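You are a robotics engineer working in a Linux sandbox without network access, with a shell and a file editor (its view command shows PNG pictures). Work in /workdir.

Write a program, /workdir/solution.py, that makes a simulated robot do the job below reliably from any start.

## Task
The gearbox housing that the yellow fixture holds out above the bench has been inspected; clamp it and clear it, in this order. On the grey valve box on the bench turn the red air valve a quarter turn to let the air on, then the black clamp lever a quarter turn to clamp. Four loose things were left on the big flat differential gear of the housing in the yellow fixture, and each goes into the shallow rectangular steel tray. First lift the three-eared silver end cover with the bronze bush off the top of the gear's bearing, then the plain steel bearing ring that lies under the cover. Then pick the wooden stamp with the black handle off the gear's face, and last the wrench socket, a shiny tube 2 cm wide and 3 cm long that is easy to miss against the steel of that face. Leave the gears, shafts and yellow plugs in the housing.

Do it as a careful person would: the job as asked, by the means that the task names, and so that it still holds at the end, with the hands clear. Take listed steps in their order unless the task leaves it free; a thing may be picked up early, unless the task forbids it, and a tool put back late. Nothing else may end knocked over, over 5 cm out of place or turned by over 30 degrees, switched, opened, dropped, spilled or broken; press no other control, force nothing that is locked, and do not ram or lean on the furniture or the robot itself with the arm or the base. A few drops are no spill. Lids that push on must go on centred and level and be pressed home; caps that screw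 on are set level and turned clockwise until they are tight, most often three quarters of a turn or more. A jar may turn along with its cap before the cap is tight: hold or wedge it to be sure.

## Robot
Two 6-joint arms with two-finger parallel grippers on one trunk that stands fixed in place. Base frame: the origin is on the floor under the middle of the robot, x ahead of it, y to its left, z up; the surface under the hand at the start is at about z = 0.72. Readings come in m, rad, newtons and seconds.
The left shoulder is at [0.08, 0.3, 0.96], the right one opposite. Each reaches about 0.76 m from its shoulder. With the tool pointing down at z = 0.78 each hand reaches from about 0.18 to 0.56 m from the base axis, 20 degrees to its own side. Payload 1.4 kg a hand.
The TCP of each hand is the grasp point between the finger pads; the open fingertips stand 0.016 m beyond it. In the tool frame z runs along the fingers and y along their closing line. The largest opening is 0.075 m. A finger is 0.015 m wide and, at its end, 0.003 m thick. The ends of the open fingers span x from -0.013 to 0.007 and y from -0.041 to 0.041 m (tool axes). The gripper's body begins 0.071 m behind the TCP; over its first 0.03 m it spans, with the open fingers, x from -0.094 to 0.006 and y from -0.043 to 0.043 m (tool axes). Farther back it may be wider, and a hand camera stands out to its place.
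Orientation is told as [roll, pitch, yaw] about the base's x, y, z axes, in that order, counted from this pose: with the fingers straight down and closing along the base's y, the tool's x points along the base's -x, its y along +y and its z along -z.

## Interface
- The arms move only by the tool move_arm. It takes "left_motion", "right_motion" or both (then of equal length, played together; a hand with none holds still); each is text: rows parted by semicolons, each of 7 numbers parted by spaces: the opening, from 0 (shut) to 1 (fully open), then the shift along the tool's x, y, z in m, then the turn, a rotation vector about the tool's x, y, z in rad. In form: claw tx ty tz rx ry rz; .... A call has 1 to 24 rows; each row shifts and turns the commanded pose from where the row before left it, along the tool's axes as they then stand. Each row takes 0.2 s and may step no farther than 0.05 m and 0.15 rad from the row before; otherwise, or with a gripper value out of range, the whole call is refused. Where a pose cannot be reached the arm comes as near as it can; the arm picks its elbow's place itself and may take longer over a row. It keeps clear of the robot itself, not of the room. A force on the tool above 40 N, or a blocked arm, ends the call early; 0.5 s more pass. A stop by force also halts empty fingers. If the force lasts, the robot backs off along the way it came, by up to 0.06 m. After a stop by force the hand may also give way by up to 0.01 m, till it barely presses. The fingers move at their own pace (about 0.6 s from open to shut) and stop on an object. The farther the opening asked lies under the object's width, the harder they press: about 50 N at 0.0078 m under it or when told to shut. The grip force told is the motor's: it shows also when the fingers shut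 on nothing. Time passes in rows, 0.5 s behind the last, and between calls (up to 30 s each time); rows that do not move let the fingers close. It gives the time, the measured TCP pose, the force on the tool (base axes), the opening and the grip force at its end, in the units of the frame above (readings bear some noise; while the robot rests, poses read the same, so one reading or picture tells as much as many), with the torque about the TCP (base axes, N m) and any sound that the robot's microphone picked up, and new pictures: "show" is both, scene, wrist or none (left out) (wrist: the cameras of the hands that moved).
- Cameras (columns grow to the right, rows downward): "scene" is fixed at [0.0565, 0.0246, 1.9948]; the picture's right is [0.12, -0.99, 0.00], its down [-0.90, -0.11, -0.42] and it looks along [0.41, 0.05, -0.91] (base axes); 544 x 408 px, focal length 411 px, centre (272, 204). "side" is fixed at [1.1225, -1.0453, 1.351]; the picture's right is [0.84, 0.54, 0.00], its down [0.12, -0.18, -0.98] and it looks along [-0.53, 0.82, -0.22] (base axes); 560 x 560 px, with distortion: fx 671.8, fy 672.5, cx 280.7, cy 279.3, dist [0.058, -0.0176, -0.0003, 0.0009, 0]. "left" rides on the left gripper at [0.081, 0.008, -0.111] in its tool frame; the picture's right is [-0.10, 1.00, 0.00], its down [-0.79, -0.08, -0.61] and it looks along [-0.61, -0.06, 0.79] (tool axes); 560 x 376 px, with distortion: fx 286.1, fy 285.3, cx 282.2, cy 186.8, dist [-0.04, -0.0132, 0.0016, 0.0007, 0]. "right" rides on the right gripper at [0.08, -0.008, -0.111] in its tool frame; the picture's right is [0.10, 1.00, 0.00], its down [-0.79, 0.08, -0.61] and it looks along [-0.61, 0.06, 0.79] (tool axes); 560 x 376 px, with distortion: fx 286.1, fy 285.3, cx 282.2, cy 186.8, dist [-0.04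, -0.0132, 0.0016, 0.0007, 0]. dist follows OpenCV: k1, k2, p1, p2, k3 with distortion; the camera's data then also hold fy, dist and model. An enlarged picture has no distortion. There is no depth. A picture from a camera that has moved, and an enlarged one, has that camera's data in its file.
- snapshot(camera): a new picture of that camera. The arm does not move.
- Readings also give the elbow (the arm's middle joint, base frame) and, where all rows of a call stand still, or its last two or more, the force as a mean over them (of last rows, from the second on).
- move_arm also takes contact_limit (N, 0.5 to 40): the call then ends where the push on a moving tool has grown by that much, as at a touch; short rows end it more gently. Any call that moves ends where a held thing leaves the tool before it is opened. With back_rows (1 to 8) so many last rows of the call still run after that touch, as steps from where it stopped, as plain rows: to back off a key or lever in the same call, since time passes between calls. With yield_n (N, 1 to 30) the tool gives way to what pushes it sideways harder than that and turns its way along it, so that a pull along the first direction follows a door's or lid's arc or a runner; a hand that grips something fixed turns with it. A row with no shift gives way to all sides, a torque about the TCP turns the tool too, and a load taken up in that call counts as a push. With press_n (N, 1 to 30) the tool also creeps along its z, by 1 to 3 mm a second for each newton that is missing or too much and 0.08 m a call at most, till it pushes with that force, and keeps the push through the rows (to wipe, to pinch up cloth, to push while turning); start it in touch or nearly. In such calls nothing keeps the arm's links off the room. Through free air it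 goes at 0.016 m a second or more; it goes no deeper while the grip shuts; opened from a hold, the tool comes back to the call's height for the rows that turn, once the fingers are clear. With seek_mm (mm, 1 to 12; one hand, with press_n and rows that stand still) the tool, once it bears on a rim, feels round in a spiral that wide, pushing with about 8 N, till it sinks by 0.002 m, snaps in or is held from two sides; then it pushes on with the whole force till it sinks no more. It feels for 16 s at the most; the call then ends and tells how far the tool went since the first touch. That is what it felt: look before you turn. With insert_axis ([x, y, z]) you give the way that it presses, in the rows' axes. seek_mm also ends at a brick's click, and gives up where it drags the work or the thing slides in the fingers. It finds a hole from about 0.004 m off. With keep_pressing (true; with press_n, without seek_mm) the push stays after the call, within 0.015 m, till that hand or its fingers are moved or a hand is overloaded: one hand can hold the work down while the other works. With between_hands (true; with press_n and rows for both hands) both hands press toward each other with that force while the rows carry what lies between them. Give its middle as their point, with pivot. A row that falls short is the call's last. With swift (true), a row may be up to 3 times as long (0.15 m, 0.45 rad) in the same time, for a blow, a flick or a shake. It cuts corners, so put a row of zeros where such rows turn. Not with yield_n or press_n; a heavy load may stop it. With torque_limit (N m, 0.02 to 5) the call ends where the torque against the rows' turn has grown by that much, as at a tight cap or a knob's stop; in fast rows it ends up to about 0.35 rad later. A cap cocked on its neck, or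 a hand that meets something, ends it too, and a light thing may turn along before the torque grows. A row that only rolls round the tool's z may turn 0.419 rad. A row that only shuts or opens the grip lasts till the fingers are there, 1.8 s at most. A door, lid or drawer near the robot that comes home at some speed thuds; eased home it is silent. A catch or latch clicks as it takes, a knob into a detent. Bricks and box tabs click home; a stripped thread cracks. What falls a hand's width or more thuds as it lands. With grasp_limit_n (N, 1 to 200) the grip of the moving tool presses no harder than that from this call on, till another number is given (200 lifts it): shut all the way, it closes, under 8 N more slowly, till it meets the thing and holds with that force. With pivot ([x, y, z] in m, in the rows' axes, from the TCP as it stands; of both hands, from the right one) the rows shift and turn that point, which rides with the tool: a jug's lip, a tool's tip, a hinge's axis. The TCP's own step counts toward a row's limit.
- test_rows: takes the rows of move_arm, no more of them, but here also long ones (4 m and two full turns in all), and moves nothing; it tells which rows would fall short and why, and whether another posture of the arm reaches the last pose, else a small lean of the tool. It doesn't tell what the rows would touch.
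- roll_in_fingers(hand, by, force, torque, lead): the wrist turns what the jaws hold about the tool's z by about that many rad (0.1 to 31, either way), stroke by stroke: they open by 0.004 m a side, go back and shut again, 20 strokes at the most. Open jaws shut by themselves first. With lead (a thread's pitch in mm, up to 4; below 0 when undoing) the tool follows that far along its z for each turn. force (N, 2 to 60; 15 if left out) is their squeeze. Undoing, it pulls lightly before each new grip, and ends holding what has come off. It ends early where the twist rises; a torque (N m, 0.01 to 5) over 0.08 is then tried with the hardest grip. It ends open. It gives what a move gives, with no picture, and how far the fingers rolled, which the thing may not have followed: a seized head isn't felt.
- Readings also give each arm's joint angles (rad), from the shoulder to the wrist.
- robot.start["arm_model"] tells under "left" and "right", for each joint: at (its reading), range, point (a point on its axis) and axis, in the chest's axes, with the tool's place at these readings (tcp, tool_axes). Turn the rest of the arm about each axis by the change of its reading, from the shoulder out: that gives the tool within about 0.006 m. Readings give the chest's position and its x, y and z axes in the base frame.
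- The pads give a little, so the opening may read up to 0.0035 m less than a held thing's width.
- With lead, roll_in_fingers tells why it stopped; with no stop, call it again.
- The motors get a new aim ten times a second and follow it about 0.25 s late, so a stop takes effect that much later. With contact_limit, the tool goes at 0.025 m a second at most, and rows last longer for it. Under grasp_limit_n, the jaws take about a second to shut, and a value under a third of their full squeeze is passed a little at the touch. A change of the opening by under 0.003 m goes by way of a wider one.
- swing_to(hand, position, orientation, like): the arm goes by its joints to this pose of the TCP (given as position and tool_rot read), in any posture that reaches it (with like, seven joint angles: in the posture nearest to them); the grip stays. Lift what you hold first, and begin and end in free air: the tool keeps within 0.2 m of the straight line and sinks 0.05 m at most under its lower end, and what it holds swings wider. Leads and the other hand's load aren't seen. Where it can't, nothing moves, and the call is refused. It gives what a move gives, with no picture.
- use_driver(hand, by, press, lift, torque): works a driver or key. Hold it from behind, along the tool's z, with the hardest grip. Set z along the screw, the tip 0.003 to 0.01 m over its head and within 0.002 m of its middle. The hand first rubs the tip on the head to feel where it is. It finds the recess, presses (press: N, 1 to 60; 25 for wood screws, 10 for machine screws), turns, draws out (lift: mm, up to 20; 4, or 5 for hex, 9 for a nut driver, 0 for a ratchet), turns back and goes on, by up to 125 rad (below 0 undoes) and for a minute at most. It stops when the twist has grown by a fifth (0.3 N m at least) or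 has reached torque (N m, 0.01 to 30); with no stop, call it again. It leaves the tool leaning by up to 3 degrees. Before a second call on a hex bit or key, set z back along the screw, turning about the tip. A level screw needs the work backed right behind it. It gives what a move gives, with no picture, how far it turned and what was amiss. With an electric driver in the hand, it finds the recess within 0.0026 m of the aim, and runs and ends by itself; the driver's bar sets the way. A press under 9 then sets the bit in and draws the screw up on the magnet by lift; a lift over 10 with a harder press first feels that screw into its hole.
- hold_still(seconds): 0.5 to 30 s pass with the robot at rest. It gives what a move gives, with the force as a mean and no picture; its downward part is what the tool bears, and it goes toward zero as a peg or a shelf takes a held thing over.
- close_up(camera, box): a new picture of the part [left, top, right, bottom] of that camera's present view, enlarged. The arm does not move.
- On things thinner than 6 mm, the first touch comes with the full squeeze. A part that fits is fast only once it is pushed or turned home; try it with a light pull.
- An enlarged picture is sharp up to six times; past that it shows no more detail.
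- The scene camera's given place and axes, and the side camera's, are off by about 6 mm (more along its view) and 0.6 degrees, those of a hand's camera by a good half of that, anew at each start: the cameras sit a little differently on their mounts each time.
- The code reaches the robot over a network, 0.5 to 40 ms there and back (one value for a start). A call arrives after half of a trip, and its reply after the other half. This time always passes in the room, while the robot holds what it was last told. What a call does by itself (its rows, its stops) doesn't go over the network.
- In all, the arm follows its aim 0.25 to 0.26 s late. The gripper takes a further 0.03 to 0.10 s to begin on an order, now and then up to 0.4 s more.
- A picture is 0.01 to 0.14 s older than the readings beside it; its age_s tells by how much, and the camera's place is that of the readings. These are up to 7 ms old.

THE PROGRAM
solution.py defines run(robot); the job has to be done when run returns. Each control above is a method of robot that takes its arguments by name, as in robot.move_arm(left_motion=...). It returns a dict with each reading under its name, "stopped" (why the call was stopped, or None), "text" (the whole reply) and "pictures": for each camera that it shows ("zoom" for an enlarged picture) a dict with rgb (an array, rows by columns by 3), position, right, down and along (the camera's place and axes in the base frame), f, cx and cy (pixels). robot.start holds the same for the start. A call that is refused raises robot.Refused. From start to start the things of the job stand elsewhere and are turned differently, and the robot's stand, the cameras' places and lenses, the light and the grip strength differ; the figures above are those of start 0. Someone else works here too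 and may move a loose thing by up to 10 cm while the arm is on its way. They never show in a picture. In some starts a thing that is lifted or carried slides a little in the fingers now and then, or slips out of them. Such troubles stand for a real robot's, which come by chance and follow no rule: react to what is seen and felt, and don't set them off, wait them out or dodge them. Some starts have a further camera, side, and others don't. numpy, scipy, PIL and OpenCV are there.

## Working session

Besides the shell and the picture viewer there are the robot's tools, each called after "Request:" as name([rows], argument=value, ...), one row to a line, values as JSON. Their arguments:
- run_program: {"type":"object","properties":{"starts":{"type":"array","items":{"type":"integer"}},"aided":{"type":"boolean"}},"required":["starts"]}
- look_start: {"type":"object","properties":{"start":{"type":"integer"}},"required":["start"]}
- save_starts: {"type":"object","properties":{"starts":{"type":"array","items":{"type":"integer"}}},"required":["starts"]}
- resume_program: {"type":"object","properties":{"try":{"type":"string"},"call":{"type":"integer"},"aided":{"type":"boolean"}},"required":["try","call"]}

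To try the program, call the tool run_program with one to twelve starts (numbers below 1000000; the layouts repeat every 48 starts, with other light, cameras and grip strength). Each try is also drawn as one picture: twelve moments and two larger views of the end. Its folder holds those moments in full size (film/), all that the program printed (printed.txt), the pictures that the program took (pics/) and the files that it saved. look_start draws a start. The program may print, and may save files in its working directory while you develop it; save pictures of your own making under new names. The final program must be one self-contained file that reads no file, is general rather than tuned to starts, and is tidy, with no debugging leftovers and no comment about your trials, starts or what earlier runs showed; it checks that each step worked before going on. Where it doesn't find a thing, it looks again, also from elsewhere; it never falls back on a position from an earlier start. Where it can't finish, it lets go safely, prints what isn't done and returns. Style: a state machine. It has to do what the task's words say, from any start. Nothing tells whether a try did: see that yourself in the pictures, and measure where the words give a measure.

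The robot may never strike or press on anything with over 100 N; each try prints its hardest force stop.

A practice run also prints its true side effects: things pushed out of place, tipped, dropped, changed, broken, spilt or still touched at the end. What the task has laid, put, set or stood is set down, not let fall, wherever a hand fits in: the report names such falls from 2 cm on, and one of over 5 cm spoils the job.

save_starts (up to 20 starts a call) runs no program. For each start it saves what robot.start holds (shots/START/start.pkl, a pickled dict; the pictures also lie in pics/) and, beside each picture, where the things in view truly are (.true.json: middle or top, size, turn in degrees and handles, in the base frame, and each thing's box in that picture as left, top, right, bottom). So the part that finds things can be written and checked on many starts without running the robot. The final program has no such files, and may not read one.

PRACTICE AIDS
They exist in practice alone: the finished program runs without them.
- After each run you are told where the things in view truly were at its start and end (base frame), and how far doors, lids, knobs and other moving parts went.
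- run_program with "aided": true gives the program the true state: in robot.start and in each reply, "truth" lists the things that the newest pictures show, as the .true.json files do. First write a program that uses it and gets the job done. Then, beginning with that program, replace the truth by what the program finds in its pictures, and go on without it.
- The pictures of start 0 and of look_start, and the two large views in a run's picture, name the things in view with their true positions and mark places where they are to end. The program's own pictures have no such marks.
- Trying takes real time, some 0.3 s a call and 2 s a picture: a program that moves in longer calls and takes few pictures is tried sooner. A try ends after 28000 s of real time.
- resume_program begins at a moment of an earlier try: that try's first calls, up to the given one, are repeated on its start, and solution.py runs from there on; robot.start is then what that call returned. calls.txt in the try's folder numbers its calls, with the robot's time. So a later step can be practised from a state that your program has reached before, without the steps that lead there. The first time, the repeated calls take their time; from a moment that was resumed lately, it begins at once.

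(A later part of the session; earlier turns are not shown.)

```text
truly, parts that move: red air valve turns from 0 (shut) to 90 (open) degrees: 0 at the start, 0 to 90 on the way, 90 at the end; black clamp lever turns from 0 (shut) to 90 (open) degrees: 90 at the start, -0 to 90 on the way, -0 at the end; plugs drawer slides from 0 (shut) to 360 (open) mm: 0 at the start, 0 to 0 on the way, 0 at the end; bolts drawer slides from 0 (shut) to 360 (open) mm: 0 at the start, 0 to 0 on the way, 0 at the end; gauge plunger slides from 0 (shut) to 37 (open) mm: -0 at the start, -0 to -0 on the way, -0 at the end; gauge lifting lever turns from 0 (shut) to 60 (open) degrees: -0 at the start, -0 to -0 on the way, -0 at the end; bronze bush slides from 0 (shut) to 11 (open) mm: 0 at the start, 0 to 0 on the way, 0 at the end; yellow clamp jaw slides from -3 (shut) to 40 (open) mm: 0.7 at the start, 0.7 to 0.7 on the way, 0.7 at the end
All done.

start 8046: the program ran to its end; ended at 408 s after 251 calls; force stops 0; side effects: none; picture: runs/078_start8046/film.png
truly, at the start (base frame, m): red air valve middle [0.58, -0.096, 0.794], turned to 0.0 degrees (shut 0.0, open 90.0); black clamp lever middle [0.596, -0.205, 0.794], turned to 90.0 degrees (shut 0.0, open 90.0); bearing end cover middle [0.63, 0.296, 1.227], turned -90.0 degrees; steel drip tray middle [0.405, -0.151, 0.732], turned 164.0 degrees; bearing outer ring middle [0.627, 0.299, 1.209], turned -90.0 degrees; inspection stamp middle [0.558, 0.258, 1.195], turned -59.0 degrees; socket middle [0.565, 0.34, 1.175], turned -90.0 degrees; taper roller bearing middle [0.56, 0.28, 0.735], turned -60.0 degrees; taper roller bearing middle [0.56, 0.36, 0.735], turned -90.0 degrees; taper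 roller bearing middle [0.56, 0.2, 0.735], turned -30.0 degrees; taper roller bearing middle [0.56, 0.12, 0.735], turned 0.0 degrees; blue parts tray middle [0.61, 0.24, 0.729], turned -90.0 degrees; bolts drawer middle [0.386, -0.52, 0.597], slid to 0.0 (shut 0.0, open 0.36); gauge power key middle [0.628, -0.58, 0.855], slid to -0.0 (shut 0.0, open 0.002); gauge plunger middle [0.64, -0.58, 0.801], slid to -0.0 (shut 0.0, open 0.037); differential gear middle [0.627, 0.299, 1.111], turned -39.0 degrees
truly, at the end (base frame, m): red air valve middle [0.596, -0.08, 0.794], turned to 90.0 degrees (shut 0.0, open 90.0); black clamp lever middle [0.58, -0.221, 0.794], turned to -0.0 degrees (shut 0.0, open 90.0); bearing end cover middle [0.401, -0.196, 0.734], turned -141.0 degrees; steel drip tray middle [0.405, -0.151, 0.732], turned 164.0 degrees; bearing outer ring middle [0.394, -0.109, 0.732], turned -87.0 degrees; inspection stamp middle [0.463, -0.102, 0.758], turned -110.0 degrees; socket middle [0.349, -0.157, 0.738], turned -110.0 degrees; differential gear middle [0.627, 0.299, 1.111], turned -39.0 degrees; taper roller bearing middle [0.56, 0.28, 0.735], turned -60.0 degrees; taper roller bearing middle [0.56, 0.36, 0.735], turned -90.0 degrees; taper roller bearing middle [0.56, 0.2, 0.735], turned -30.0 degrees; short-pinion output shaft middle [0.682, 0.185, 1.082], turned -22.0 degrees; blue parts tray middle [0.61, 0.24, 0.729], turned -90.0 degrees; taper roller bearing middle [0.56, 0.12, 0.735], turned 0.0 degrees; gearbox housing middle [0.706, 0.268, 1.061], turned -39.0 degrees; wide-gear output shaft middle [0.758, 0.311, 1.079], turned -5.0 degrees
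truly, parts that move: red air valve turns from 0 (shut) to 90 (open) degrees: 0 at the start, 0 to 90 on the way, 90 at the end; black clamp lever turns from 0 (shut) to 90 (open) degrees: 90 at the start, -0 to 90 on the way, -0 at the end; bolts drawer slides from 0 (shut) to 360 (open) mm: 0 at the start, 0 to 0 on the way, 0 at the end; gauge power key slides from 0 (shut) to 2 (open) mm: -0 at the start, -0 to -0 on the way, -0 at the end; gauge plunger slides from 0 (shut) to 37 (open) mm: -0 at the start, -0 to -0 on the way, -0 at the end; plugs drawer slides from 0 (shut) to 360 (open) mm: 0 at the start, 0 to 0 on the way, 0 at the end; bronze bush slides from 0 (shut) to 11 (open) mm: 0 at the start, 0 to 0 on the way, 0 at the end; yellow clamp jaw slides from -3 (shut) to 40 (open) mm: 0.7 at the start, 0.7 to 0.7 on the way, 0.7 at the end
All done.

start 8050: the program ran to its end; ended at 392 s after 236 calls; force stops 0; side effects: none; picture: runs/078_start8050/film.png
truly, at the start (base frame, m): red air valve middle [0.58, -0.096, 0.794], turned to 0.0 degrees (shut 0.0, open 90.0); black clamp lever middle [0.596, -0.205, 0.794], turned to 90.0 degrees (shut 0.0, open 90.0); bearing end cover middle [0.63, 0.296, 1.227], turned -90.0 degrees; steel drip tray middle [0.376, -0.155, 0.732], turned -155.0 degrees; bearing outer ring middle [0.627, 0.299, 1.209], turned -90.0 degrees; inspection stamp middle [0.558, 0.258, 1.195], turned -59.0 degrees; socket middle [0.565, 0.34, 1.175], turned -90.0 degrees; taper roller bearing middle [0.56, 0.28, 0.735], turned -60.0 degrees; taper roller bearing middle [0.56, 0.36, 0.735], turned -90.0 degrees; taper roller bearing middle [0.56, 0.2, 0.735], turned -30.0 degrees; taper roller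 bearing middle [0.56, 0.12, 0.735], turned 0.0 degrees; blue parts tray middle [0.61, 0.24, 0.729], turned -90.0 degrees; bolts drawer middle [0.386, -0.52, 0.597], slid to 0.0 (shut 0.0, open 0.36); gauge plunger middle [0.64, -0.58, 0.801], slid to -0.0 (shut 0.0, open 0.037); differential gear middle [0.627, 0.299, 1.111], turned -39.0 degrees; plugs drawer middle [0.386, -0.02, 0.597], slid to 0.0 (shut 0.0, open 0.36)
truly, at the end (base frame, m): red air valve middle [0.596, -0.08, 0.794], turned to 90.0 degrees (shut 0.0, open 90.0); black clamp lever middle [0.58, -0.221, 0.794], turned to -0.0 degrees (shut 0.0, open 90.0); bearing end cover middle [0.407, -0.188, 0.734], turned -147.0 degrees; steel drip tray middle [0.378, -0.156, 0.732], turned -154.0 degrees; bearing outer ring middle [0.326, -0.126, 0.732], turned -125.0 degrees; inspection stamp middle [0.39, -0.085, 0.758], turned -107.0 degrees; socket middle [0.37, -0.25, 0.738], turned -131.0 degrees; differential gear middle [0.627, 0.299, 1.111], turned -39.0 degrees; taper roller bearing middle [0.56, 0.28, 0.735], turned -60.0 degrees; taper roller bearing middle [0.56, 0.36, 0.735], turned -90.0 degrees; taper roller bearing middle [0.56, 0.2, 0.735], turned -30.0 degrees; short-pinion output shaft middle [0.682, 0.185, 1.082], turned -22.0 degrees; blue parts tray middle [0.61, 0.24, 0.729], turned -90.0 degrees; taper roller bearing middle [0.56, 0.12, 0.735], turned 0.0 degrees; gearbox housing middle [0.706, 0.268, 1.061], turned -39.0 degrees; wide-gear output shaft middle [0.758, 0.311, 1.079], turned -5.0 degrees
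truly, parts that move: red air valve turns from 0 (shut) to 90 (open) degrees: 0 at the start, 0 to 90 on the way, 90 at the end; black clamp lever turns from 0 (shut) to 90 (open) degrees: 90 at the start, -0 to 90 on the way, -0 at the end; bolts drawer slides from 0 (shut) to 360 (open) mm: 0 at the start, 0 to 0 on the way, 0 at the end; gauge plunger slides from 0 (shut) to 37 (open) mm: -0 at the start, -0 to -0 on the way, -0 at the end; plugs drawer slides from 0 (shut) to 360 (open) mm: 0 at the start, 0 to 0 on the way, 0 at the end; bronze bush slides from 0 (shut) to 11 (open) mm: 0 at the start, 0 to 0 on the way, 0 at the end; yellow clamp jaw slides from -3 (shut) to 40 (open) mm: 0.7 at the start, 0.7 to 0.7 on the way, 0.7 at the end; gauge lifting lever turns from 0 (shut) to 60 (open) degrees: -0 at the start, -0 to -0 on the way, -0 at the end
All done.

start 8054: the program ran to its end; ended at 416 s after 256 calls; force stops 0; side effects: none; picture: runs/078_start8054/film.png
truly, at the start (base frame, m): red air valve middle [0.58, -0.146, 0.794], turned to 0.0 degrees (shut 0.0, open 90.0); black clamp lever middle [0.596, -0.255, 0.794], turned to 90.0 degrees (shut 0.0, open 90.0); bearing end cover middle [0.63, 0.246, 1.227], turned -90.0 degrees; steel drip tray middle [0.363, -0.103, 0.732], turned 25.0 degrees; bearing outer ring middle [0.627, 0.249, 1.209], turned -90.0 degrees; inspection stamp middle [0.558, 0.208, 1.195], turned -59.0 degrees; socket middle [0.565, 0.29, 1.175], turned -90.0 degrees; taper roller bearing middle [0.56, 0.31, 0.735], turned -90.0 degrees; taper roller bearing middle [0.56, 0.23, 0.735], turned -60.0 degrees; taper roller bearing middle [0.56, 0.15, 0.735], turned -30.0 degrees;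 blue parts tray middle [0.61, 0.19, 0.729], turned -90.0 degrees; plugs drawer middle [0.386, -0.07, 0.597], slid to 0.0 (shut 0.0, open 0.36); taper roller bearing middle [0.56, 0.07, 0.735], turned 0.0 degrees; bolts drawer middle [0.386, -0.57, 0.597], slid to 0.0 (shut 0.0, open 0.36); differential gear middle [0.627, 0.249, 1.111], turned -39.0 degrees; gauge plunger middle [0.64, -0.63, 0.801], slid to -0.0 (shut 0.0, open 0.037)
truly, at the end (base frame, m): red air valve middle [0.596, -0.13, 0.794], turned to 90.0 degrees (shut 0.0, open 90.0); black clamp lever middle [0.58, -0.271, 0.794], turned to -0.0 degrees (shut 0.0, open 90.0); bearing end cover middle [0.394, -0.132, 0.734], turned -138.0 degrees; steel drip tray middle [0.363, -0.103, 0.732], turned 25.0 degrees; bearing outer ring middle [0.315, -0.07, 0.732], turned -121.0 degrees; inspection stamp middle [0.372, -0.032, 0.758], turned -103.0 degrees; socket middle [0.345, -0.18, 0.738], turned -125.0 degrees; differential gear middle [0.627, 0.249, 1.111], turned -39.0 degrees; taper roller bearing middle [0.56, 0.15, 0.735], turned -30.0 degrees; short-pinion output shaft middle [0.682, 0.135, 1.082], turned -22.0 degrees; blue parts tray middle [0.61, 0.19, 0.729], turned -90.0 degrees; taper roller bearing middle [0.56, 0.07, 0.735], turned 0.0 degrees; gearbox housing middle [0.706, 0.218, 1.061], turned -39.0 degrees; wide-gear output shaft middle [0.758, 0.261, 1.079], turned -5.0 degrees; bolts drawer middle [0.386, -0.57, 0.597], slid to 0.0 (shut 0.0, open 0.36); gauge lifting lever middle [0.645, -0.674, 0.858], turned to -0.0 degrees (shut 0.0, open 60.0)
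truly, parts that move: red air valve turns from 0 (shut) to 90 (open) degrees: 0 at the start, 0 to 90 on the way, 90 at the end; black clamp lever turns from 0 (shut) to 90 (open) degrees: 90 at the start, -0 to 90 on the way, -0 at the end; plugs drawer slides from 0 (shut) to 360 (open) mm: 0 at the start, 0 to 0 on the way, 0 at the end; bolts drawer slides from 0 (shut) to 360 (open) mm: 0 at the start, 0 to 0 on the way, 0 at the end; gauge plunger slides from 0 (shut) to 37 (open) mm: -0 at the start, -0 to -0 on the way, -0 at the end; gauge lifting lever turns from 0 (shut) to 60 (open) degrees: -0 at the start, -0 to -0 on the way, -0 at the end; bronze bush slides from 0 (shut) to 11 (open) mm: 0 at the start, 0 to 0 on the way, 0 at the end; yellow clamp jaw slides from -3 (shut) to 40 (open) mm: 0.7 at the start, 0.7 to 0.7 on the way, 0.7 at the end
All done.

start 8058: the program ran to its end; ended at 407 s after 252 calls; force stops 0; side effects: none; picture: runs/078_start8058/film.png
truly, at the start (base frame, m): red air valve middle [0.63, -0.146, 0.794], turned to 0.0 degrees (shut 0.0, open 90.0); black clamp lever middle [0.646, -0.255, 0.794], turned to 90.0 degrees (shut 0.0, open 90.0); bearing end cover middle [0.68, 0.246, 1.227], turned -90.0 degrees; steel drip tray middle [0.408, -0.075, 0.732], turned 56.0 degrees; bearing outer ring middle [0.677, 0.249, 1.209], turned -90.0 degrees; inspection stamp middle [0.608, 0.208, 1.195], turned -59.0 degrees; socket middle [0.615, 0.29, 1.175], turned -90.0 degrees; taper roller bearing middle [0.61, 0.31, 0.735], turned -90.0 degrees; taper roller bearing middle [0.61, 0.23, 0.735], turned -60.0 degrees; taper roller bearing middle [0.61, 0.15, 0.735], turned -30.0 degrees;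 blue parts tray middle [0.66, 0.19, 0.729], turned -90.0 degrees; taper roller bearing middle [0.61, 0.07, 0.735], turned 0.0 degrees; differential gear middle [0.677, 0.249, 1.111], turned -39.0 degrees; plugs drawer middle [0.436, -0.07, 0.597], slid to 0.0 (shut 0.0, open 0.36); bolts drawer middle [0.436, -0.57, 0.597], slid to 0.0 (shut 0.0, open 0.36); short-pinion output shaft middle [0.732, 0.135, 1.082], turned -22.0 degrees
truly, at the end (base frame, m): red air valve middle [0.646, -0.13, 0.794], turned to 90.0 degrees (shut 0.0, open 90.0); black clamp lever middle [0.63, -0.271, 0.794], turned to -0.0 degrees (shut 0.0, open 90.0); bearing end cover middle [0.436, -0.118, 0.734], turned -120.0 degrees; steel drip tray middle [0.408, -0.075, 0.732], turned 56.0 degrees; bearing outer ring middle [0.391, -0.026, 0.732], turned -56.0 degrees; inspection stamp middle [0.334, -0.076, 0.758], turned -114.0 degrees; socket middle [0.478, -0.059, 0.738], turned -166.0 degrees; differential gear middle [0.677, 0.249, 1.111], turned -39.0 degrees; taper roller bearing middle [0.61, 0.31, 0.735], turned -90.0 degrees; taper roller bearing middle [0.61, 0.15, 0.735], turned -30.0 degrees; short-pinion output shaft middle [0.732, 0.135, 1.082], turned -22.0 degrees; blue parts tray middle [0.66, 0.19, 0.729], turned -90.0 degrees; taper roller bearing middle [0.61, 0.07, 0.735], turned 0.0 degrees; gearbox housing middle [0.756, 0.218, 1.061], turned -39.0 degrees; wide-gear output shaft middle [0.808, 0.261, 1.079], turned -5.0 degrees; bolts drawer middle [0.436, -0.57, 0.597], slid to 0.0 (shut 0.0, open 0.36)
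truly, parts that move: red air valve turns from 0 (shut) to 90 (open) degrees: 0 at the start, 0 to 90 on the way, 90 at the end; black clamp lever turns from 0 (shut) to 90 (open) degrees: 90 at the start, -0 to 90 on the way, -0 at the end; plugs drawer slides from 0 (shut) to 360 (open) mm: 0 at the start, 0 to 0 on the way, 0 at the end; bolts drawer slides from 0 (shut) to 360 (open) mm: 0 at the start, 0 to 0 on the way, 0 at the end; gauge plunger slides from 0 (shut) to 37 (open) mm: -0 at the start, -0 to -0 on the way, -0 at the end; bronze bush slides from 0 (shut) to 11 (open) mm: 0 at the start, 0 to 0 on the way, 0 at the end; yellow clamp jaw slides from -3 (shut) to 40 (open) mm: 0.7 at the start, 0.7 to 0.7 on the way, 0.7 at the end; gauge power key slides from 0 (shut) to 2 (open) mm: -0 at the start, -0 to -0 on the way, -0 at the end
All done.

start 8062: the program ran to its end; ended at 392 s after 243 calls; force stops 0; side effects: none; picture: runs/078_start8062/film.png
truly, at the start (base frame, m): red air valve middle [0.58, -0.096, 0.794], turned to 0.0 degrees (shut 0.0, open 90.0); black clamp lever middle [0.596, -0.205, 0.794], turned to 90.0 degrees (shut 0.0, open 90.0); bearing end cover middle [0.63, 0.296, 1.227], turned -90.0 degrees; steel drip tray middle [0.354, 0.049, 0.732], turned -16.0 degrees; bearing outer ring middle [0.627, 0.299, 1.209], turned -90.0 degrees; inspection stamp middle [0.558, 0.258, 1.195], turned -59.0 degrees; socket middle [0.565, 0.34, 1.175], turned -90.0 degrees; taper roller bearing middle [0.56, 0.28, 0.735], turned -60.0 degrees; taper roller bearing middle [0.56, 0.36, 0.735], turned -90.0 degrees; taper roller bearing middle [0.56, 0.2, 0.735], turned -30.0 degrees; taper roller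 bearing middle [0.56, 0.12, 0.735], turned 0.0 degrees; blue parts tray middle [0.61, 0.24, 0.729], turned -90.0 degrees; bolts drawer middle [0.386, -0.52, 0.597], slid to 0.0 (shut 0.0, open 0.36); gauge power key middle [0.628, -0.58, 0.855], slid to -0.0 (shut 0.0, open 0.002); gauge plunger middle [0.64, -0.58, 0.801], slid to -0.0 (shut 0.0, open 0.037); differential gear middle [0.627, 0.299, 1.111], turned -39.0 degrees
truly, at the end (base frame, m): red air valve middle [0.596, -0.08, 0.794], turned to 90.0 degrees (shut 0.0, open 90.0); black clamp lever middle [0.58, -0.221, 0.794], turned to -0.0 degrees (shut 0.0, open 90.0); bearing end cover middle [0.363, 0.001, 0.734], turned -131.0 degrees; steel drip tray middle [0.354, 0.049, 0.732], turned -17.0 degrees; bearing outer ring middle [0.337, 0.097, 0.732], turned -149.0 degrees; inspection stamp middle [0.412, 0.091, 0.758], turned -114.0 degrees; socket middle [0.29, -0.007, 0.738], turned -129.0 degrees; differential gear middle [0.627, 0.299, 1.111], turned -39.0 degrees; taper roller bearing middle [0.56, 0.28, 0.735], turned -60.0 degrees; taper roller bearing middle [0.56, 0.36, 0.735], turned -90.0 degrees; taper roller bearing middle [0.56, 0.2, 0.735], turned -30.0 degrees; short-pinion output shaft middle [0.682, 0.185, 1.082], turned -22.0 degrees; blue parts tray middle [0.61, 0.24, 0.729], turned -90.0 degrees; taper roller bearing middle [0.56, 0.12, 0.735], turned 0.0 degrees; gearbox housing middle [0.706, 0.268, 1.061], turned -39.0 degrees; wide-gear output shaft middle [0.758, 0.311, 1.079], turned -5.0 degrees
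truly, parts that move: red air valve turns from 0 (shut) to 90 (open) degrees: 0 at the start, 0 to 90 on the way, 90 at the end; black clamp lever turns from 0 (shut) to 90 (open) degrees: 90 at the start, -0 to 90 on the way, -0 at the end; bolts drawer slides from 0 (shut) to 360 (open) mm: 0 at the start, 0 to 0 on the way, 0 at the end; gauge power key slides from 0 (shut) to 2 (open) mm: -0 at the start, -0 to -0 on the way, -0 at the end; gauge plunger slides from 0 (shut) to 37 (open) mm: -0 at the start, -0 to -0 on the way, -0 at the end; plugs drawer slides from 0 (shut) to 360 (open) mm: 0 at the start, 0 to 0 on the way, 0 at the end; bronze bush slides from 0 (shut) to 11 (open) mm: 0 at the start, 0 to 0 on the way, 0 at the end; yellow clamp jaw slides from -3 (shut) to 40 (open) mm: 0.7 at the start, 0.7 to 0.7 on the way, 0.7 at the end
All done.
```

```bash
cd /workdir && cat > /tmp/ends.py <<'E'
import sys,glob,cv2,numpy as np
ims=[]
for d in sorted(glob.glob('/workdir/runs/%s_start*'%sys.argv[1])):
    f=sorted(glob.glob(d+'/pics/*_left.png')+glob.glob(d+'/pics/*_right.png'))[-1]
    im=cv2.resize(cv2.imread(f)[:270,70:490],(280,180),interpolation=cv2.INTER_AREA); cv2.putText(im,d.split('start')[1],(4,14),0,0.5,(0,255,255),1); ims.append(im)
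while len(ims)%4: ims.append(ims[0]*0)
cv2.imwrite('/tmp/s1.png',np.vstack([np.hstack(ims[i:i+4]) for i in range(0,len(ims),4)]))
E
python /tmp/ends.py 078; sed -n 105,175p runs/078_start8038/calls.txt | awk '{printf "%s %s %s; ", $1,$2,substr($4,1,4)}'; ls runs/078_start8038/pics | grep png | sed -n 28,60p | tr '\n' ' '
```

```text
105 153.4 move; 106 157.6 move; 107 158.6 hold; 108 158.6 snap; 109 161.4 move; 110 162.4 hold; 111 162.5 snap; 112 164.3 move; 113 165.2 move; 114 166.7 move; 115 168.7 move; 116 170.8 move; 117 173.0 move; 118 174.1 move; 119 176.7 move; 120 177.8 hold; 121 177.8 snap; 122 183.6 move; 123 183.6 snap; 124 183.6 clos; 125 185.7 hold; 126 185.7 snap; 127 187.9 move; 128 188.9 hold; 129 188.9 snap; 130 201.0 move; 131 202.6 move; 132 203.6 hold; 133 203.6 snap; 134 206.4 move; 135 207.4 hold; 136 207.5 snap; 137 210.4 move; 138 211.3 move; 139 212.8 move; 140 213.7 move; 141 214.6 move; 142 215.5 move; 143 216.5 move; 144 220.4 move; 145 222.8 move; 146 222.8 snap; 147 222.8 clos; 148 224.6 hold; 149 224.6 snap; 150 226.3 move; 151 227.4 hold; 152 227.4 snap; 153 258.4 move; 154 259.8 move; 155 260.8 hold; 156 260.8 snap; 157 263.1 move; 158 264.1 hold; 159 264.1 snap; 160 266.6 move; 161 267.9 move; 162 268.9 move; 163 269.8 move; 164 271.3 move; 165 272.4 move; 166 274.6 move; 167 277.0 move; 168 279.1 move; 169 280.5 move; 170 282.8 move; 171 284.7 move; 172 284.8 snap; 173 284.8 clos; 174 286.3 hold; 175 286.3 snap; 150_zoom.png 152_left.png 155_left.png 160_left.png 163_left.png 174_scene.png 175_zoom.png 177_left.png 180_left.png 185_left.png 188_left.png 202_scene.png 203_zoom.png 205_left.png 208_left.png 213_left.png 216_left.png 229_scene.png 230_zoom.png 234_left.png 245_left.png 248_scene.png 249_zoom.png 251_left.png 254_left.png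 258_left.png 262_left.png 272_scene.png 273_zoom.png 277_left.png 289_left.png 291_scene.png 292_zoom.png 
```

View /tmp/s1.png

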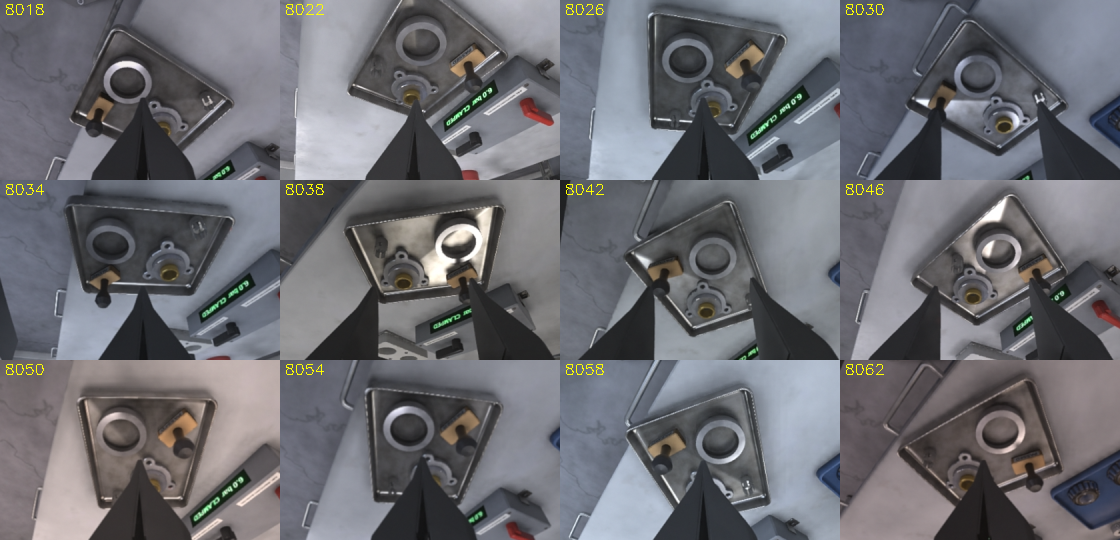

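Request:
run_program(starts=[8017,8021,8025,8029,8033,8037,8041,8045,8049,8053,8057,8061])

```text
start 8017: the program ran to its end; ended at 406 s after 242 calls; force stops 0; side effects: none; picture: runs/079_start8017/film.png
truly, at the start (base frame, m): red air valve middle [0.58, -0.146, 0.794], turned to 0.0 degrees (shut 0.0, open 90.0); black clamp lever middle [0.596, -0.255, 0.794], turned to 90.0 degrees (shut 0.0, open 90.0); bearing end cover middle [0.63, 0.246, 1.227], turned -90.0 degrees; steel drip tray middle [0.365, -0.104, 0.732], turned -22.0 degrees; bearing outer ring middle [0.627, 0.249, 1.209], turned -90.0 degrees; inspection stamp middle [0.558, 0.208, 1.195], turned -59.0 degrees; socket middle [0.565, 0.29, 1.175], turned -90.0 degrees; taper roller bearing middle [0.56, 0.31, 0.735], turned -90.0 degrees; taper roller bearing middle [0.56, 0.23, 0.735], turned -60.0 degrees; taper roller bearing middle [0.56, 0.15, 0.735], turned -30.0 degrees; blue parts tray middle [0.61, 0.19, 0.729], turned -90.0 degrees; plugs drawer middle [0.386, -0.07, 0.597], slid to 0.0 (shut 0.0, open 0.36); taper roller bearing middle [0.56, 0.07, 0.735], turned 0.0 degrees; bolts drawer middle [0.386, -0.57, 0.597], slid to 0.0 (shut 0.0, open 0.36); differential gear middle [0.627, 0.249, 1.111], turned -39.0 degrees; gauge plunger middle [0.64, -0.63, 0.801], slid to -0.0 (shut 0.0, open 0.037)
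truly, at the end (base frame, m): red air valve middle [0.596, -0.13, 0.794], turned to 90.0 degrees (shut 0.0, open 90.0); black clamp lever middle [0.58, -0.271, 0.794], turned to -0.0 degrees (shut 0.0, open 90.0); bearing end cover middle [0.361, -0.149, 0.734], turned -139.0 degrees; steel drip tray middle [0.365, -0.104, 0.732], turned -22.0 degrees; bearing outer ring middle [0.354, -0.058, 0.732], turned -96.0 degrees; inspection stamp middle [0.421, -0.071, 0.758], turned -103.0 degrees; socket middle [0.31, -0.107, 0.738], turned -124.0 degrees; differential gear middle [0.627, 0.249, 1.111], turned -39.0 degrees; taper roller bearing middle [0.56, 0.15, 0.735], turned -30.0 degrees; short-pinion output shaft middle [0.682, 0.135, 1.082], turned -22.0 degrees; blue parts tray middle [0.61, 0.19, 0.729], turned -90.0 degrees; taper roller bearing middle [0.56, 0.07, 0.735], turned 0.0 degrees; gearbox housing middle [0.706, 0.218, 1.061], turned -39.0 degrees; wide-gear output shaft middle [0.758, 0.261, 1.079], turned -5.0 degrees; bolts drawer middle [0.386, -0.57, 0.597], slid to 0.0 (shut 0.0, open 0.36); gauge lifting lever middle [0.645, -0.674, 0.858], turned to -0.0 degrees (shut 0.0, open 60.0)
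truly, parts that move: red air valve turns from 0 (shut) to 90 (open) degrees: 0 at the start, 0 to 90 on the way, 90 at the end; black clamp lever turns from 0 (shut) to 90 (open) degrees: 90 at the start, -0 to 90 on the way, -0 at the end; plugs drawer slides from 0 (shut) to 360 (open) mm: 0 at the start, 0 to 0 on the way, 0 at the end; bolts drawer slides from 0 (shut) to 360 (open) mm: 0 at the start, 0 to 0 on the way, 0 at the end; gauge plunger slides from 0 (shut) to 37 (open) mm: -0 at the start, -0 to -0 on the way, -0 at the end; gauge lifting lever turns from 0 (shut) to 60 (open) degrees: -0 at the start, -0 to -0 on the way, -0 at the end; bronze bush slides from 0 (shut) to 11 (open) mm: 0 at the start, 0 to 0 on the way, 0 at the end; yellow clamp jaw slides from -3 (shut) to 40 (open) mm: 0.7 at the start, 0.7 to 0.7 on the way, 0.7 at the end
All done.

start 8021: the program ran to its end; ended at 406 s after 241 calls; force stops 0; side effects: none; picture: runs/079_start8021/film.png
truly, at the start (base frame, m): red air valve middle [0.58, -0.146, 0.794], turned to 0.0 degrees (shut 0.0, open 90.0); black clamp lever middle [0.596, -0.255, 0.794], turned to 90.0 degrees (shut 0.0, open 90.0); bearing end cover middle [0.63, 0.246, 1.227], turned -90.0 degrees; steel drip tray middle [0.379, -0.176, 0.732], turned -131.0 degrees; bearing outer ring middle [0.627, 0.249, 1.209], turned -90.0 degrees; inspection stamp middle [0.558, 0.208, 1.195], turned -59.0 degrees; socket middle [0.565, 0.29, 1.175], turned -90.0 degrees; taper roller bearing middle [0.56, 0.31, 0.735], turned -90.0 degrees; taper roller bearing middle [0.56, 0.23, 0.735], turned -60.0 degrees; taper roller bearing middle [0.56, 0.15, 0.735], turned -30.0 degrees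; blue parts tray middle [0.61, 0.19, 0.729], turned -90.0 degrees; plugs drawer middle [0.386, -0.07, 0.597], slid to 0.0 (shut 0.0, open 0.36); taper roller bearing middle [0.56, 0.07, 0.735], turned 0.0 degrees; bolts drawer middle [0.386, -0.57, 0.597], slid to 0.0 (shut 0.0, open 0.36); differential gear middle [0.627, 0.249, 1.111], turned -39.0 degrees; gauge power key middle [0.628, -0.63, 0.855], slid to -0.0 (shut 0.0, open 0.002)
truly, at the end (base frame, m): red air valve middle [0.596, -0.13, 0.794], turned to 90.0 degrees (shut 0.0, open 90.0); black clamp lever middle [0.58, -0.271, 0.794], turned to -0.0 degrees (shut 0.0, open 90.0); bearing end cover middle [0.392, -0.208, 0.734], turned -141.0 degrees; steel drip tray middle [0.379, -0.176, 0.732], turned -131.0 degrees; bearing outer ring middle [0.356, -0.118, 0.732], turned -72.0 degrees; inspection stamp middle [0.309, -0.166, 0.758], turned -121.0 degrees; socket middle [0.453, -0.183, 0.738], turned -98.0 degrees; differential gear middle [0.627, 0.249, 1.111], turned -39.0 degrees; taper roller bearing middle [0.56, 0.23, 0.735], turned -60.0 degrees; taper roller bearing middle [0.56, 0.31, 0.735], turned -90.0 degrees; taper roller bearing middle [0.56, 0.15, 0.735], turned -30.0 degrees; short-pinion output shaft middle [0.682, 0.135, 1.082], turned -22.0 degrees; blue parts tray middle [0.61, 0.19, 0.729], turned -90.0 degrees; taper roller bearing middle [0.56, 0.07, 0.735], turned 0.0 degrees; gearbox housing middle [0.706, 0.218, 1.061], turned -39.0 degrees; wide-gear output shaft middle [0.758, 0.261, 1.079], turned -5.0 degrees
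truly, parts that move: red air valve turns from 0 (shut) to 90 (open) degrees: 0 at the start, 0 to 90 on the way, 90 at the end; black clamp lever turns from 0 (shut) to 90 (open) degrees: 90 at the start, -0 to 90 on the way, -0 at the end; plugs drawer slides from 0 (shut) to 360 (open) mm: 0 at the start, 0 to 0 on the way, 0 at the end; bolts drawer slides from 0 (shut) to 360 (open) mm: 0 at the start, 0 to 0 on the way, 0 at the end; gauge power key slides from 0 (shut) to 2 (open) mm: -0 at the start, -0 to -0 on the way, -0 at the end; gauge plunger slides from 0 (shut) to 37 (open) mm: -0 at the start, -0 to -0 on the way, -0 at the end; gauge lifting lever turns from 0 (shut) to 60 (open) degrees: -0 at the start, -0 to -0 on the way, -0 at the end; bronze bush slides from 0 (shut) to 11 (open) mm: 0 at the start, 0 to 0 on the way, 0 at the end
All done.

start 8025: the program ran to its end; ended at 399 s after 236 calls; force stops 0; side effects: none; picture: runs/079_start8025/film.png
truly, at the start (base frame, m): red air valve middle [0.58, -0.096, 0.794], turned to 0.0 degrees (shut 0.0, open 90.0); black clamp lever middle [0.596, -0.205, 0.794], turned to 90.0 degrees (shut 0.0, open 90.0); bearing end cover middle [0.63, 0.296, 1.227], turned -90.0 degrees; steel drip tray middle [0.362, -0.097, 0.732], turned -71.0 degrees; bearing outer ring middle [0.627, 0.299, 1.209], turned -90.0 degrees; inspection stamp middle [0.558, 0.258, 1.195], turned -59.0 degrees; socket middle [0.565, 0.34, 1.175], turned -90.0 degrees; taper roller bearing middle [0.56, 0.28, 0.735], turned -60.0 degrees; taper roller bearing middle [0.56, 0.36, 0.735], turned -90.0 degrees; taper roller bearing middle [0.56, 0.2, 0.735], turned -30.0 degrees; taper roller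 bearing middle [0.56, 0.12, 0.735], turned 0.0 degrees; blue parts tray middle [0.61, 0.24, 0.729], turned -90.0 degrees; gauge power key middle [0.628, -0.58, 0.855], slid to -0.0 (shut 0.0, open 0.002); gauge plunger middle [0.64, -0.58, 0.801], slid to -0.0 (shut 0.0, open 0.037); differential gear middle [0.627, 0.299, 1.111], turned -39.0 degrees; plugs drawer middle [0.386, -0.02, 0.597], slid to 0.0 (shut 0.0, open 0.36)
truly, at the end (base frame, m): red air valve middle [0.596, -0.08, 0.794], turned to 90.0 degrees (shut 0.0, open 90.0); black clamp lever middle [0.58, -0.221, 0.794], turned to -0.0 degrees (shut 0.0, open 90.0); bearing end cover middle [0.403, -0.103, 0.734], turned -144.0 degrees; steel drip tray middle [0.362, -0.097, 0.732], turned -71.0 degrees; bearing outer ring middle [0.316, -0.086, 0.732], turned -99.0 degrees; inspection stamp middle [0.32, -0.153, 0.758], turned -125.0 degrees; socket middle [0.407, -0.024, 0.738], turned -129.0 degrees; differential gear middle [0.627, 0.299, 1.111], turned -39.0 degrees; taper roller bearing middle [0.56, 0.28, 0.735], turned -60.0 degrees; taper roller bearing middle [0.56, 0.36, 0.735], turned -90.0 degrees; taper roller bearing middle [0.56, 0.2, 0.735], turned -30.0 degrees; short-pinion output shaft middle [0.682, 0.185, 1.082], turned -22.0 degrees; blue parts tray middle [0.61, 0.24, 0.729], turned -90.0 degrees; taper roller bearing middle [0.56, 0.12, 0.735], turned 0.0 degrees; gauge power key middle [0.628, -0.58, 0.855], slid to -0.0 (shut 0.0, open 0.002); gearbox housing middle [0.706, 0.268, 1.061], turned -39.0 degrees
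truly, parts that move: red air valve turns from 0 (shut) to 90 (open) degrees: 0 at the start, 0 to 90 on the way, 90 at the end; black clamp lever turns from 0 (shut) to 90 (open) degrees: 90 at the start, -0 to 90 on the way, -0 at the end; gauge power key slides from 0 (shut) to 2 (open) mm: -0 at the start, -0 to -0 on the way, -0 at the end; gauge plunger slides from 0 (shut) to 37 (open) mm: -0 at the start, -0 to -0 on the way, -0 at the end; plugs drawer slides from 0 (shut) to 360 (open) mm: 0 at the start, 0 to 0 on the way, 0 at the end; bronze bush slides from 0 (shut) to 11 (open) mm: 0 at the start, 0 to 0 on the way, 0 at the end; bolts drawer slides from 0 (shut) to 360 (open) mm: 0 at the start, 0 to 0 on the way, 0 at the end; yellow clamp jaw slides from -3 (shut) to 40 (open) mm: 0.7 at the start, 0.7 to 0.7 on the way, 0.7 at the end
All done.

start 8029: the program ran to its end; ended at 419 s after 252 calls; force stops 0; side effects: none; picture: runs/079_start8029/film.png
truly, at the start (base frame, m): red air valve middle [0.58, -0.096, 0.794], turned to 0.0 degrees (shut 0.0, open 90.0); black clamp lever middle [0.596, -0.205, 0.794], turned to 90.0 degrees (shut 0.0, open 90.0); bearing end cover middle [0.63, 0.296, 1.227], turned -90.0 degrees; steel drip tray middle [0.349, 0.079, 0.732], turned 150.0 degrees; bearing outer ring middle [0.627, 0.299, 1.209], turned -90.0 degrees; inspection stamp middle [0.558, 0.258, 1.195], turned -59.0 degrees; socket middle [0.565, 0.34, 1.175], turned -90.0 degrees; taper roller bearing middle [0.56, 0.28, 0.735], turned -60.0 degrees; taper roller bearing middle [0.56, 0.36, 0.735], turned -90.0 degrees; taper roller bearing middle [0.56, 0.2, 0.735], turned -30.0 degrees; taper roller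 bearing middle [0.56, 0.12, 0.735], turned 0.0 degrees; blue parts tray middle [0.61, 0.24, 0.729], turned -90.0 degrees; gauge plunger middle [0.64, -0.58, 0.801], slid to -0.0 (shut 0.0, open 0.037); differential gear middle [0.627, 0.299, 1.111], turned -39.0 degrees; plugs drawer middle [0.386, -0.02, 0.597], slid to 0.0 (shut 0.0, open 0.36); short-pinion output shaft middle [0.682, 0.185, 1.082], turned -22.0 degrees
truly, at the end (base frame, m): red air valve middle [0.596, -0.08, 0.794], turned to 90.0 degrees (shut 0.0, open 90.0); black clamp lever middle [0.58, -0.221, 0.794], turned to -0.0 degrees (shut 0.0, open 90.0); bearing end cover middle [0.35, 0.029, 0.734], turned -145.0 degrees; steel drip tray middle [0.349, 0.079, 0.732], turned 150.0 degrees; bearing outer ring middle [0.341, 0.113, 0.732], turned -99.0 degrees; inspection stamp middle [0.413, 0.106, 0.758], turned -115.0 degrees; socket middle [0.282, 0.042, 0.738], turned 171.0 degrees; differential gear middle [0.627, 0.299, 1.111], turned -39.0 degrees; taper roller bearing middle [0.56, 0.28, 0.735], turned -60.0 degrees; taper roller bearing middle [0.56, 0.36, 0.735], turned -90.0 degrees; taper roller bearing middle [0.56, 0.2, 0.735], turned -30.0 degrees; bronze bush middle [0.35, 0.029, 0.745], slid to 0.0 (shut 0.0, open 0.011); short-pinion output shaft middle [0.682, 0.185, 1.082], turned -22.0 degrees; taper roller bearing middle [0.56, 0.12, 0.735], turned 0.0 degrees; blue parts tray middle [0.61, 0.24, 0.729], turned -90.0 degrees; bolts drawer middle [0.386, -0.52, 0.597], slid to 0.0 (shut 0.0, open 0.36)
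truly, parts that move: red air valve turns from 0 (shut) to 90 (open) degrees: 0 at the start, 0 to 90 on the way, 90 at the end; black clamp lever turns from 0 (shut) to 90 (open) degrees: 90 at the start, -0 to 90 on the way, -0 at the end; gauge plunger slides from 0 (shut) to 37 (open) mm: -0 at the start, -0 to -0 on the way, -0 at the end; plugs drawer slides from 0 (shut) to 360 (open) mm: 0 at the start, 0 to 0 on the way, 0 at the end; bronze bush slides from 0 (shut) to 11 (open) mm: 0 at the start, 0 to 0 on the way, 0 at the end; bolts drawer slides from 0 (shut) to 360 (open) mm: 0 at the start, 0 to 0 on the way, 0 at the end; yellow clamp jaw slides from -3 (shut) to 40 (open) mm: 0.7 at the start, 0.7 to 0.7 on the way, 0.7 at the end; gauge lifting lever turns from 0 (shut) to 60 (open) degrees: -0 at the start, -0 to -0 on the way, -0 at the end
Setback: the left hand does not recognise what is before it.
All done.

start 8033: the program ran to its end; ended at 402 s after 237 calls; force stops 0; side effects: none; picture: runs/079_start8033/film.png
truly, at the start (base frame, m): red air valve middle [0.58, -0.146, 0.794], turned to 0.0 degrees (shut 0.0, open 90.0); black clamp lever middle [0.596, -0.255, 0.794], turned to 90.0 degrees (shut 0.0, open 90.0); bearing end cover middle [0.63, 0.246, 1.227], turned -90.0 degrees; steel drip tray middle [0.334, -0.069, 0.732], turned 166.0 degrees; bearing outer ring middle [0.627, 0.249, 1.209], turned -90.0 degrees; inspection stamp middle [0.558, 0.208, 1.195], turned -59.0 degrees; socket middle [0.565, 0.29, 1.175], turned -90.0 degrees; taper roller bearing middle [0.56, 0.31, 0.735], turned -90.0 degrees; taper roller bearing middle [0.56, 0.23, 0.735], turned -60.0 degrees; taper roller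 bearing middle [0.56, 0.15, 0.735], turned -30.0 degrees; blue parts tray middle [0.61, 0.19, 0.729], turned -90.0 degrees; plugs drawer middle [0.386, -0.07, 0.597], slid to 0.0 (shut 0.0, open 0.36); taper roller bearing middle [0.56, 0.07, 0.735], turned 0.0 degrees; bolts drawer middle [0.386, -0.57, 0.597], slid to 0.0 (shut 0.0, open 0.36); differential gear middle [0.627, 0.249, 1.111], turned -39.0 degrees; gauge plunger middle [0.64, -0.63, 0.801], slid to -0.0 (shut 0.0, open 0.037)
truly, at the end (base frame, m): red air valve middle [0.596, -0.13, 0.794], turned to 90.0 degrees (shut 0.0, open 90.0); black clamp lever middle [0.58, -0.271, 0.794], turned to -0.0 degrees (shut 0.0, open 90.0); bearing end cover middle [0.343, -0.119, 0.734], turned -143.0 degrees; steel drip tray middle [0.334, -0.069, 0.732], turned 166.0 degrees; bearing outer ring middle [0.317, -0.015, 0.732], turned -100.0 degrees; inspection stamp middle [0.386, -0.026, 0.758], turned -104.0 degrees; socket middle [0.294, -0.073, 0.738], turned -130.0 degrees; differential gear middle [0.627, 0.249, 1.111], turned -39.0 degrees; taper roller bearing middle [0.56, 0.23, 0.735], turned -60.0 degrees; taper roller bearing middle [0.56, 0.31, 0.735], turned -90.0 degrees; taper roller bearing middle [0.56, 0.15, 0.735], turned -30.0 degrees; short-pinion output shaft middle [0.682, 0.135, 1.082], turned -22.0 degrees; blue parts tray middle [0.61, 0.19, 0.729], turned -90.0 degrees; taper roller bearing middle [0.56, 0.07, 0.735], turned 0.0 degrees; bolts drawer middle [0.386, -0.57, 0.597], slid to 0.0 (shut 0.0, open 0.36); gearbox housing middle [0.706, 0.218, 1.061], turned -39.0 degrees
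truly, parts that move: red air valve turns from 0 (shut) to 90 (open) degrees: 0 at the start, 0 to 90 on the way, 90 at the end; black clamp lever turns from 0 (shut) to 90 (open) degrees: 90 at the start, -0 to 90 on the way, -0 at the end; plugs drawer slides from 0 (shut) to 360 (open) mm: 0 at the start, 0 to 0 on the way, 0 at the end; bolts drawer slides from 0 (shut) to 360 (open) mm: 0 at the start, 0 to 0 on the way, 0 at the end; gauge plunger slides from 0 (shut) to 37 (open) mm: -0 at the start, -0 to -0 on the way, -0 at the end; bronze bush slides from 0 (shut) to 11 (open) mm: 0 at the start, 0 to 0 on the way, 0 at the end; yellow clamp jaw slides from -3 (shut) to 40 (open) mm: 0.7 at the start, 0.7 to 0.7 on the way, 0.7 at the end; gauge lifting lever turns from 0 (shut) to 60 (open) degrees: -0 at the start, -0 to -0 on the way, -0 at the end
All done.

start 8037: the program ran to its end; ended at 383 s after 238 calls; force stops 0; side effects: none; picture: runs/079_start8037/film.png
truly, at the start (base frame, m): red air valve middle [0.63, -0.146, 0.794], turned to 0.0 degrees (shut 0.0, open 90.0); black clamp lever middle [0.646, -0.255, 0.794], turned to 90.0 degrees (shut 0.0, open 90.0); bearing end cover middle [0.68, 0.246, 1.227], turned -90.0 degrees; steel drip tray middle [0.403, 0.033, 0.732], turned -142.0 degrees; bearing outer ring middle [0.677, 0.249, 1.209], turned -90.0 degrees; inspection stamp middle [0.608, 0.208, 1.195], turned -59.0 degrees; socket middle [0.615, 0.29, 1.175], turned -90.0 degrees; taper roller bearing middle [0.61, 0.31, 0.735], turned -90.0 degrees; taper roller bearing middle [0.61, 0.23, 0.735], turned -60.0 degrees; taper roller bearing middle [0.61, 0.15, 0.735], turned -30.0 degrees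; blue parts tray middle [0.66, 0.19, 0.729], turned -90.0 degrees; taper roller bearing middle [0.61, 0.07, 0.735], turned 0.0 degrees; differential gear middle [0.677, 0.249, 1.111], turned -39.0 degrees; plugs drawer middle [0.436, -0.07, 0.597], slid to 0.0 (shut 0.0, open 0.36); short-pinion output shaft middle [0.732, 0.135, 1.082], turned -22.0 degrees; gauge plunger middle [0.69, -0.63, 0.801], slid to -0.0 (shut 0.0, open 0.037)
truly, at the end (base frame, m): red air valve middle [0.646, -0.13, 0.794], turned to 90.0 degrees (shut 0.0, open 90.0); black clamp lever middle [0.63, -0.271, 0.794], turned to -0.0 degrees (shut 0.0, open 90.0); bearing end cover middle [0.442, 0.011, 0.734], turned -118.0 degrees; steel drip tray middle [0.403, 0.033, 0.732], turned -142.0 degrees; bearing outer ring middle [0.354, 0.044, 0.732], turned -115.0 degrees; inspection stamp middle [0.397, 0.104, 0.758], turned -91.0 degrees; socket middle [0.391, -0.061, 0.738], turned -27.0 degrees; differential gear middle [0.677, 0.249, 1.111], turned -39.0 degrees; taper roller bearing middle [0.61, 0.23, 0.735], turned -60.0 degrees; taper roller bearing middle [0.61, 0.31, 0.735], turned -90.0 degrees; taper roller bearing middle [0.61, 0.15, 0.735], turned -30.0 degrees; bronze bush middle [0.442, 0.011, 0.745], slid to 0.0 (shut 0.0, open 0.011); short-pinion output shaft middle [0.732, 0.135, 1.082], turned -22.0 degrees; blue parts tray middle [0.66, 0.19, 0.729], turned -90.0 degrees; taper roller bearing middle [0.61, 0.07, 0.735], turned 0.0 degrees; gearbox housing middle [0.756, 0.218, 1.061], turned -39.0 degrees
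truly, parts that move: red air valve turns from 0 (shut) to 90 (open) degrees: 0 at the start, 0 to 90 on the way, 90 at the end; black clamp lever turns from 0 (shut) to 90 (open) degrees: 90 at the start, 0 to 90 on the way, -0 at the end; plugs drawer slides from 0 (shut) to 360 (open) mm: 0 at the start, 0 to 0 on the way, 0 at the end; gauge plunger slides from 0 (shut) to 37 (open) mm: -0 at the start, -0 to -0 on the way, -0 at the end; gauge lifting lever turns from 0 (shut) to 60 (open) degrees: -0 at the start, -0 to -0 on the way, -0 at the end; bronze bush slides from 0 (shut) to 11 (open) mm: 0 at the start, 0 to 0 on the way, 0 at the end; bolts drawer slides from 0 (shut) to 360 (open) mm: 0 at the start, 0 to 0 on the way, 0 at the end; yellow clamp jaw slides from -3 (shut) to 40 (open) mm: 0.7 at the start, 0.7 to 0.7 on the way, 0.7 at the end
All done.

start 8041: the program ran to its end; ended at 414 s after 259 calls; force stops 0; side effects: none; picture: runs/079_start8041/film.png
truly, at the start (base frame, m): red air valve middle [0.63, -0.146, 0.794], turned to 0.0 degrees (shut 0.0, open 90.0); black clamp lever middle [0.646, -0.255, 0.794], turned to 90.0 degrees (shut 0.0, open 90.0); bearing end cover middle [0.68, 0.246, 1.227], turned -90.0 degrees; steel drip tray middle [0.421, -0.005, 0.732], turned -30.0 degrees; bearing outer ring middle [0.677, 0.249, 1.209], turned -90.0 degrees; inspection stamp middle [0.608, 0.208, 1.195], turned -59.0 degrees; socket middle [0.615, 0.29, 1.175], turned -90.0 degrees; taper roller bearing middle [0.61, 0.31, 0.735], turned -90.0 degrees; taper roller bearing middle [0.61, 0.23, 0.735], turned -60.0 degrees; taper roller bearing middle [0.61, 0.15, 0.735], turned -30.0 degrees;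 blue parts tray middle [0.66, 0.19, 0.729], turned -90.0 degrees; taper roller bearing middle [0.61, 0.07, 0.735], turned 0.0 degrees; plugs drawer middle [0.436, -0.07, 0.597], slid to 0.0 (shut 0.0, open 0.36); differential gear middle [0.677, 0.249, 1.111], turned -39.0 degrees; bolts drawer middle [0.436, -0.57, 0.597], slid to 0.0 (shut 0.0, open 0.36); short-pinion output shaft middle [0.732, 0.135, 1.082], turned -22.0 degrees
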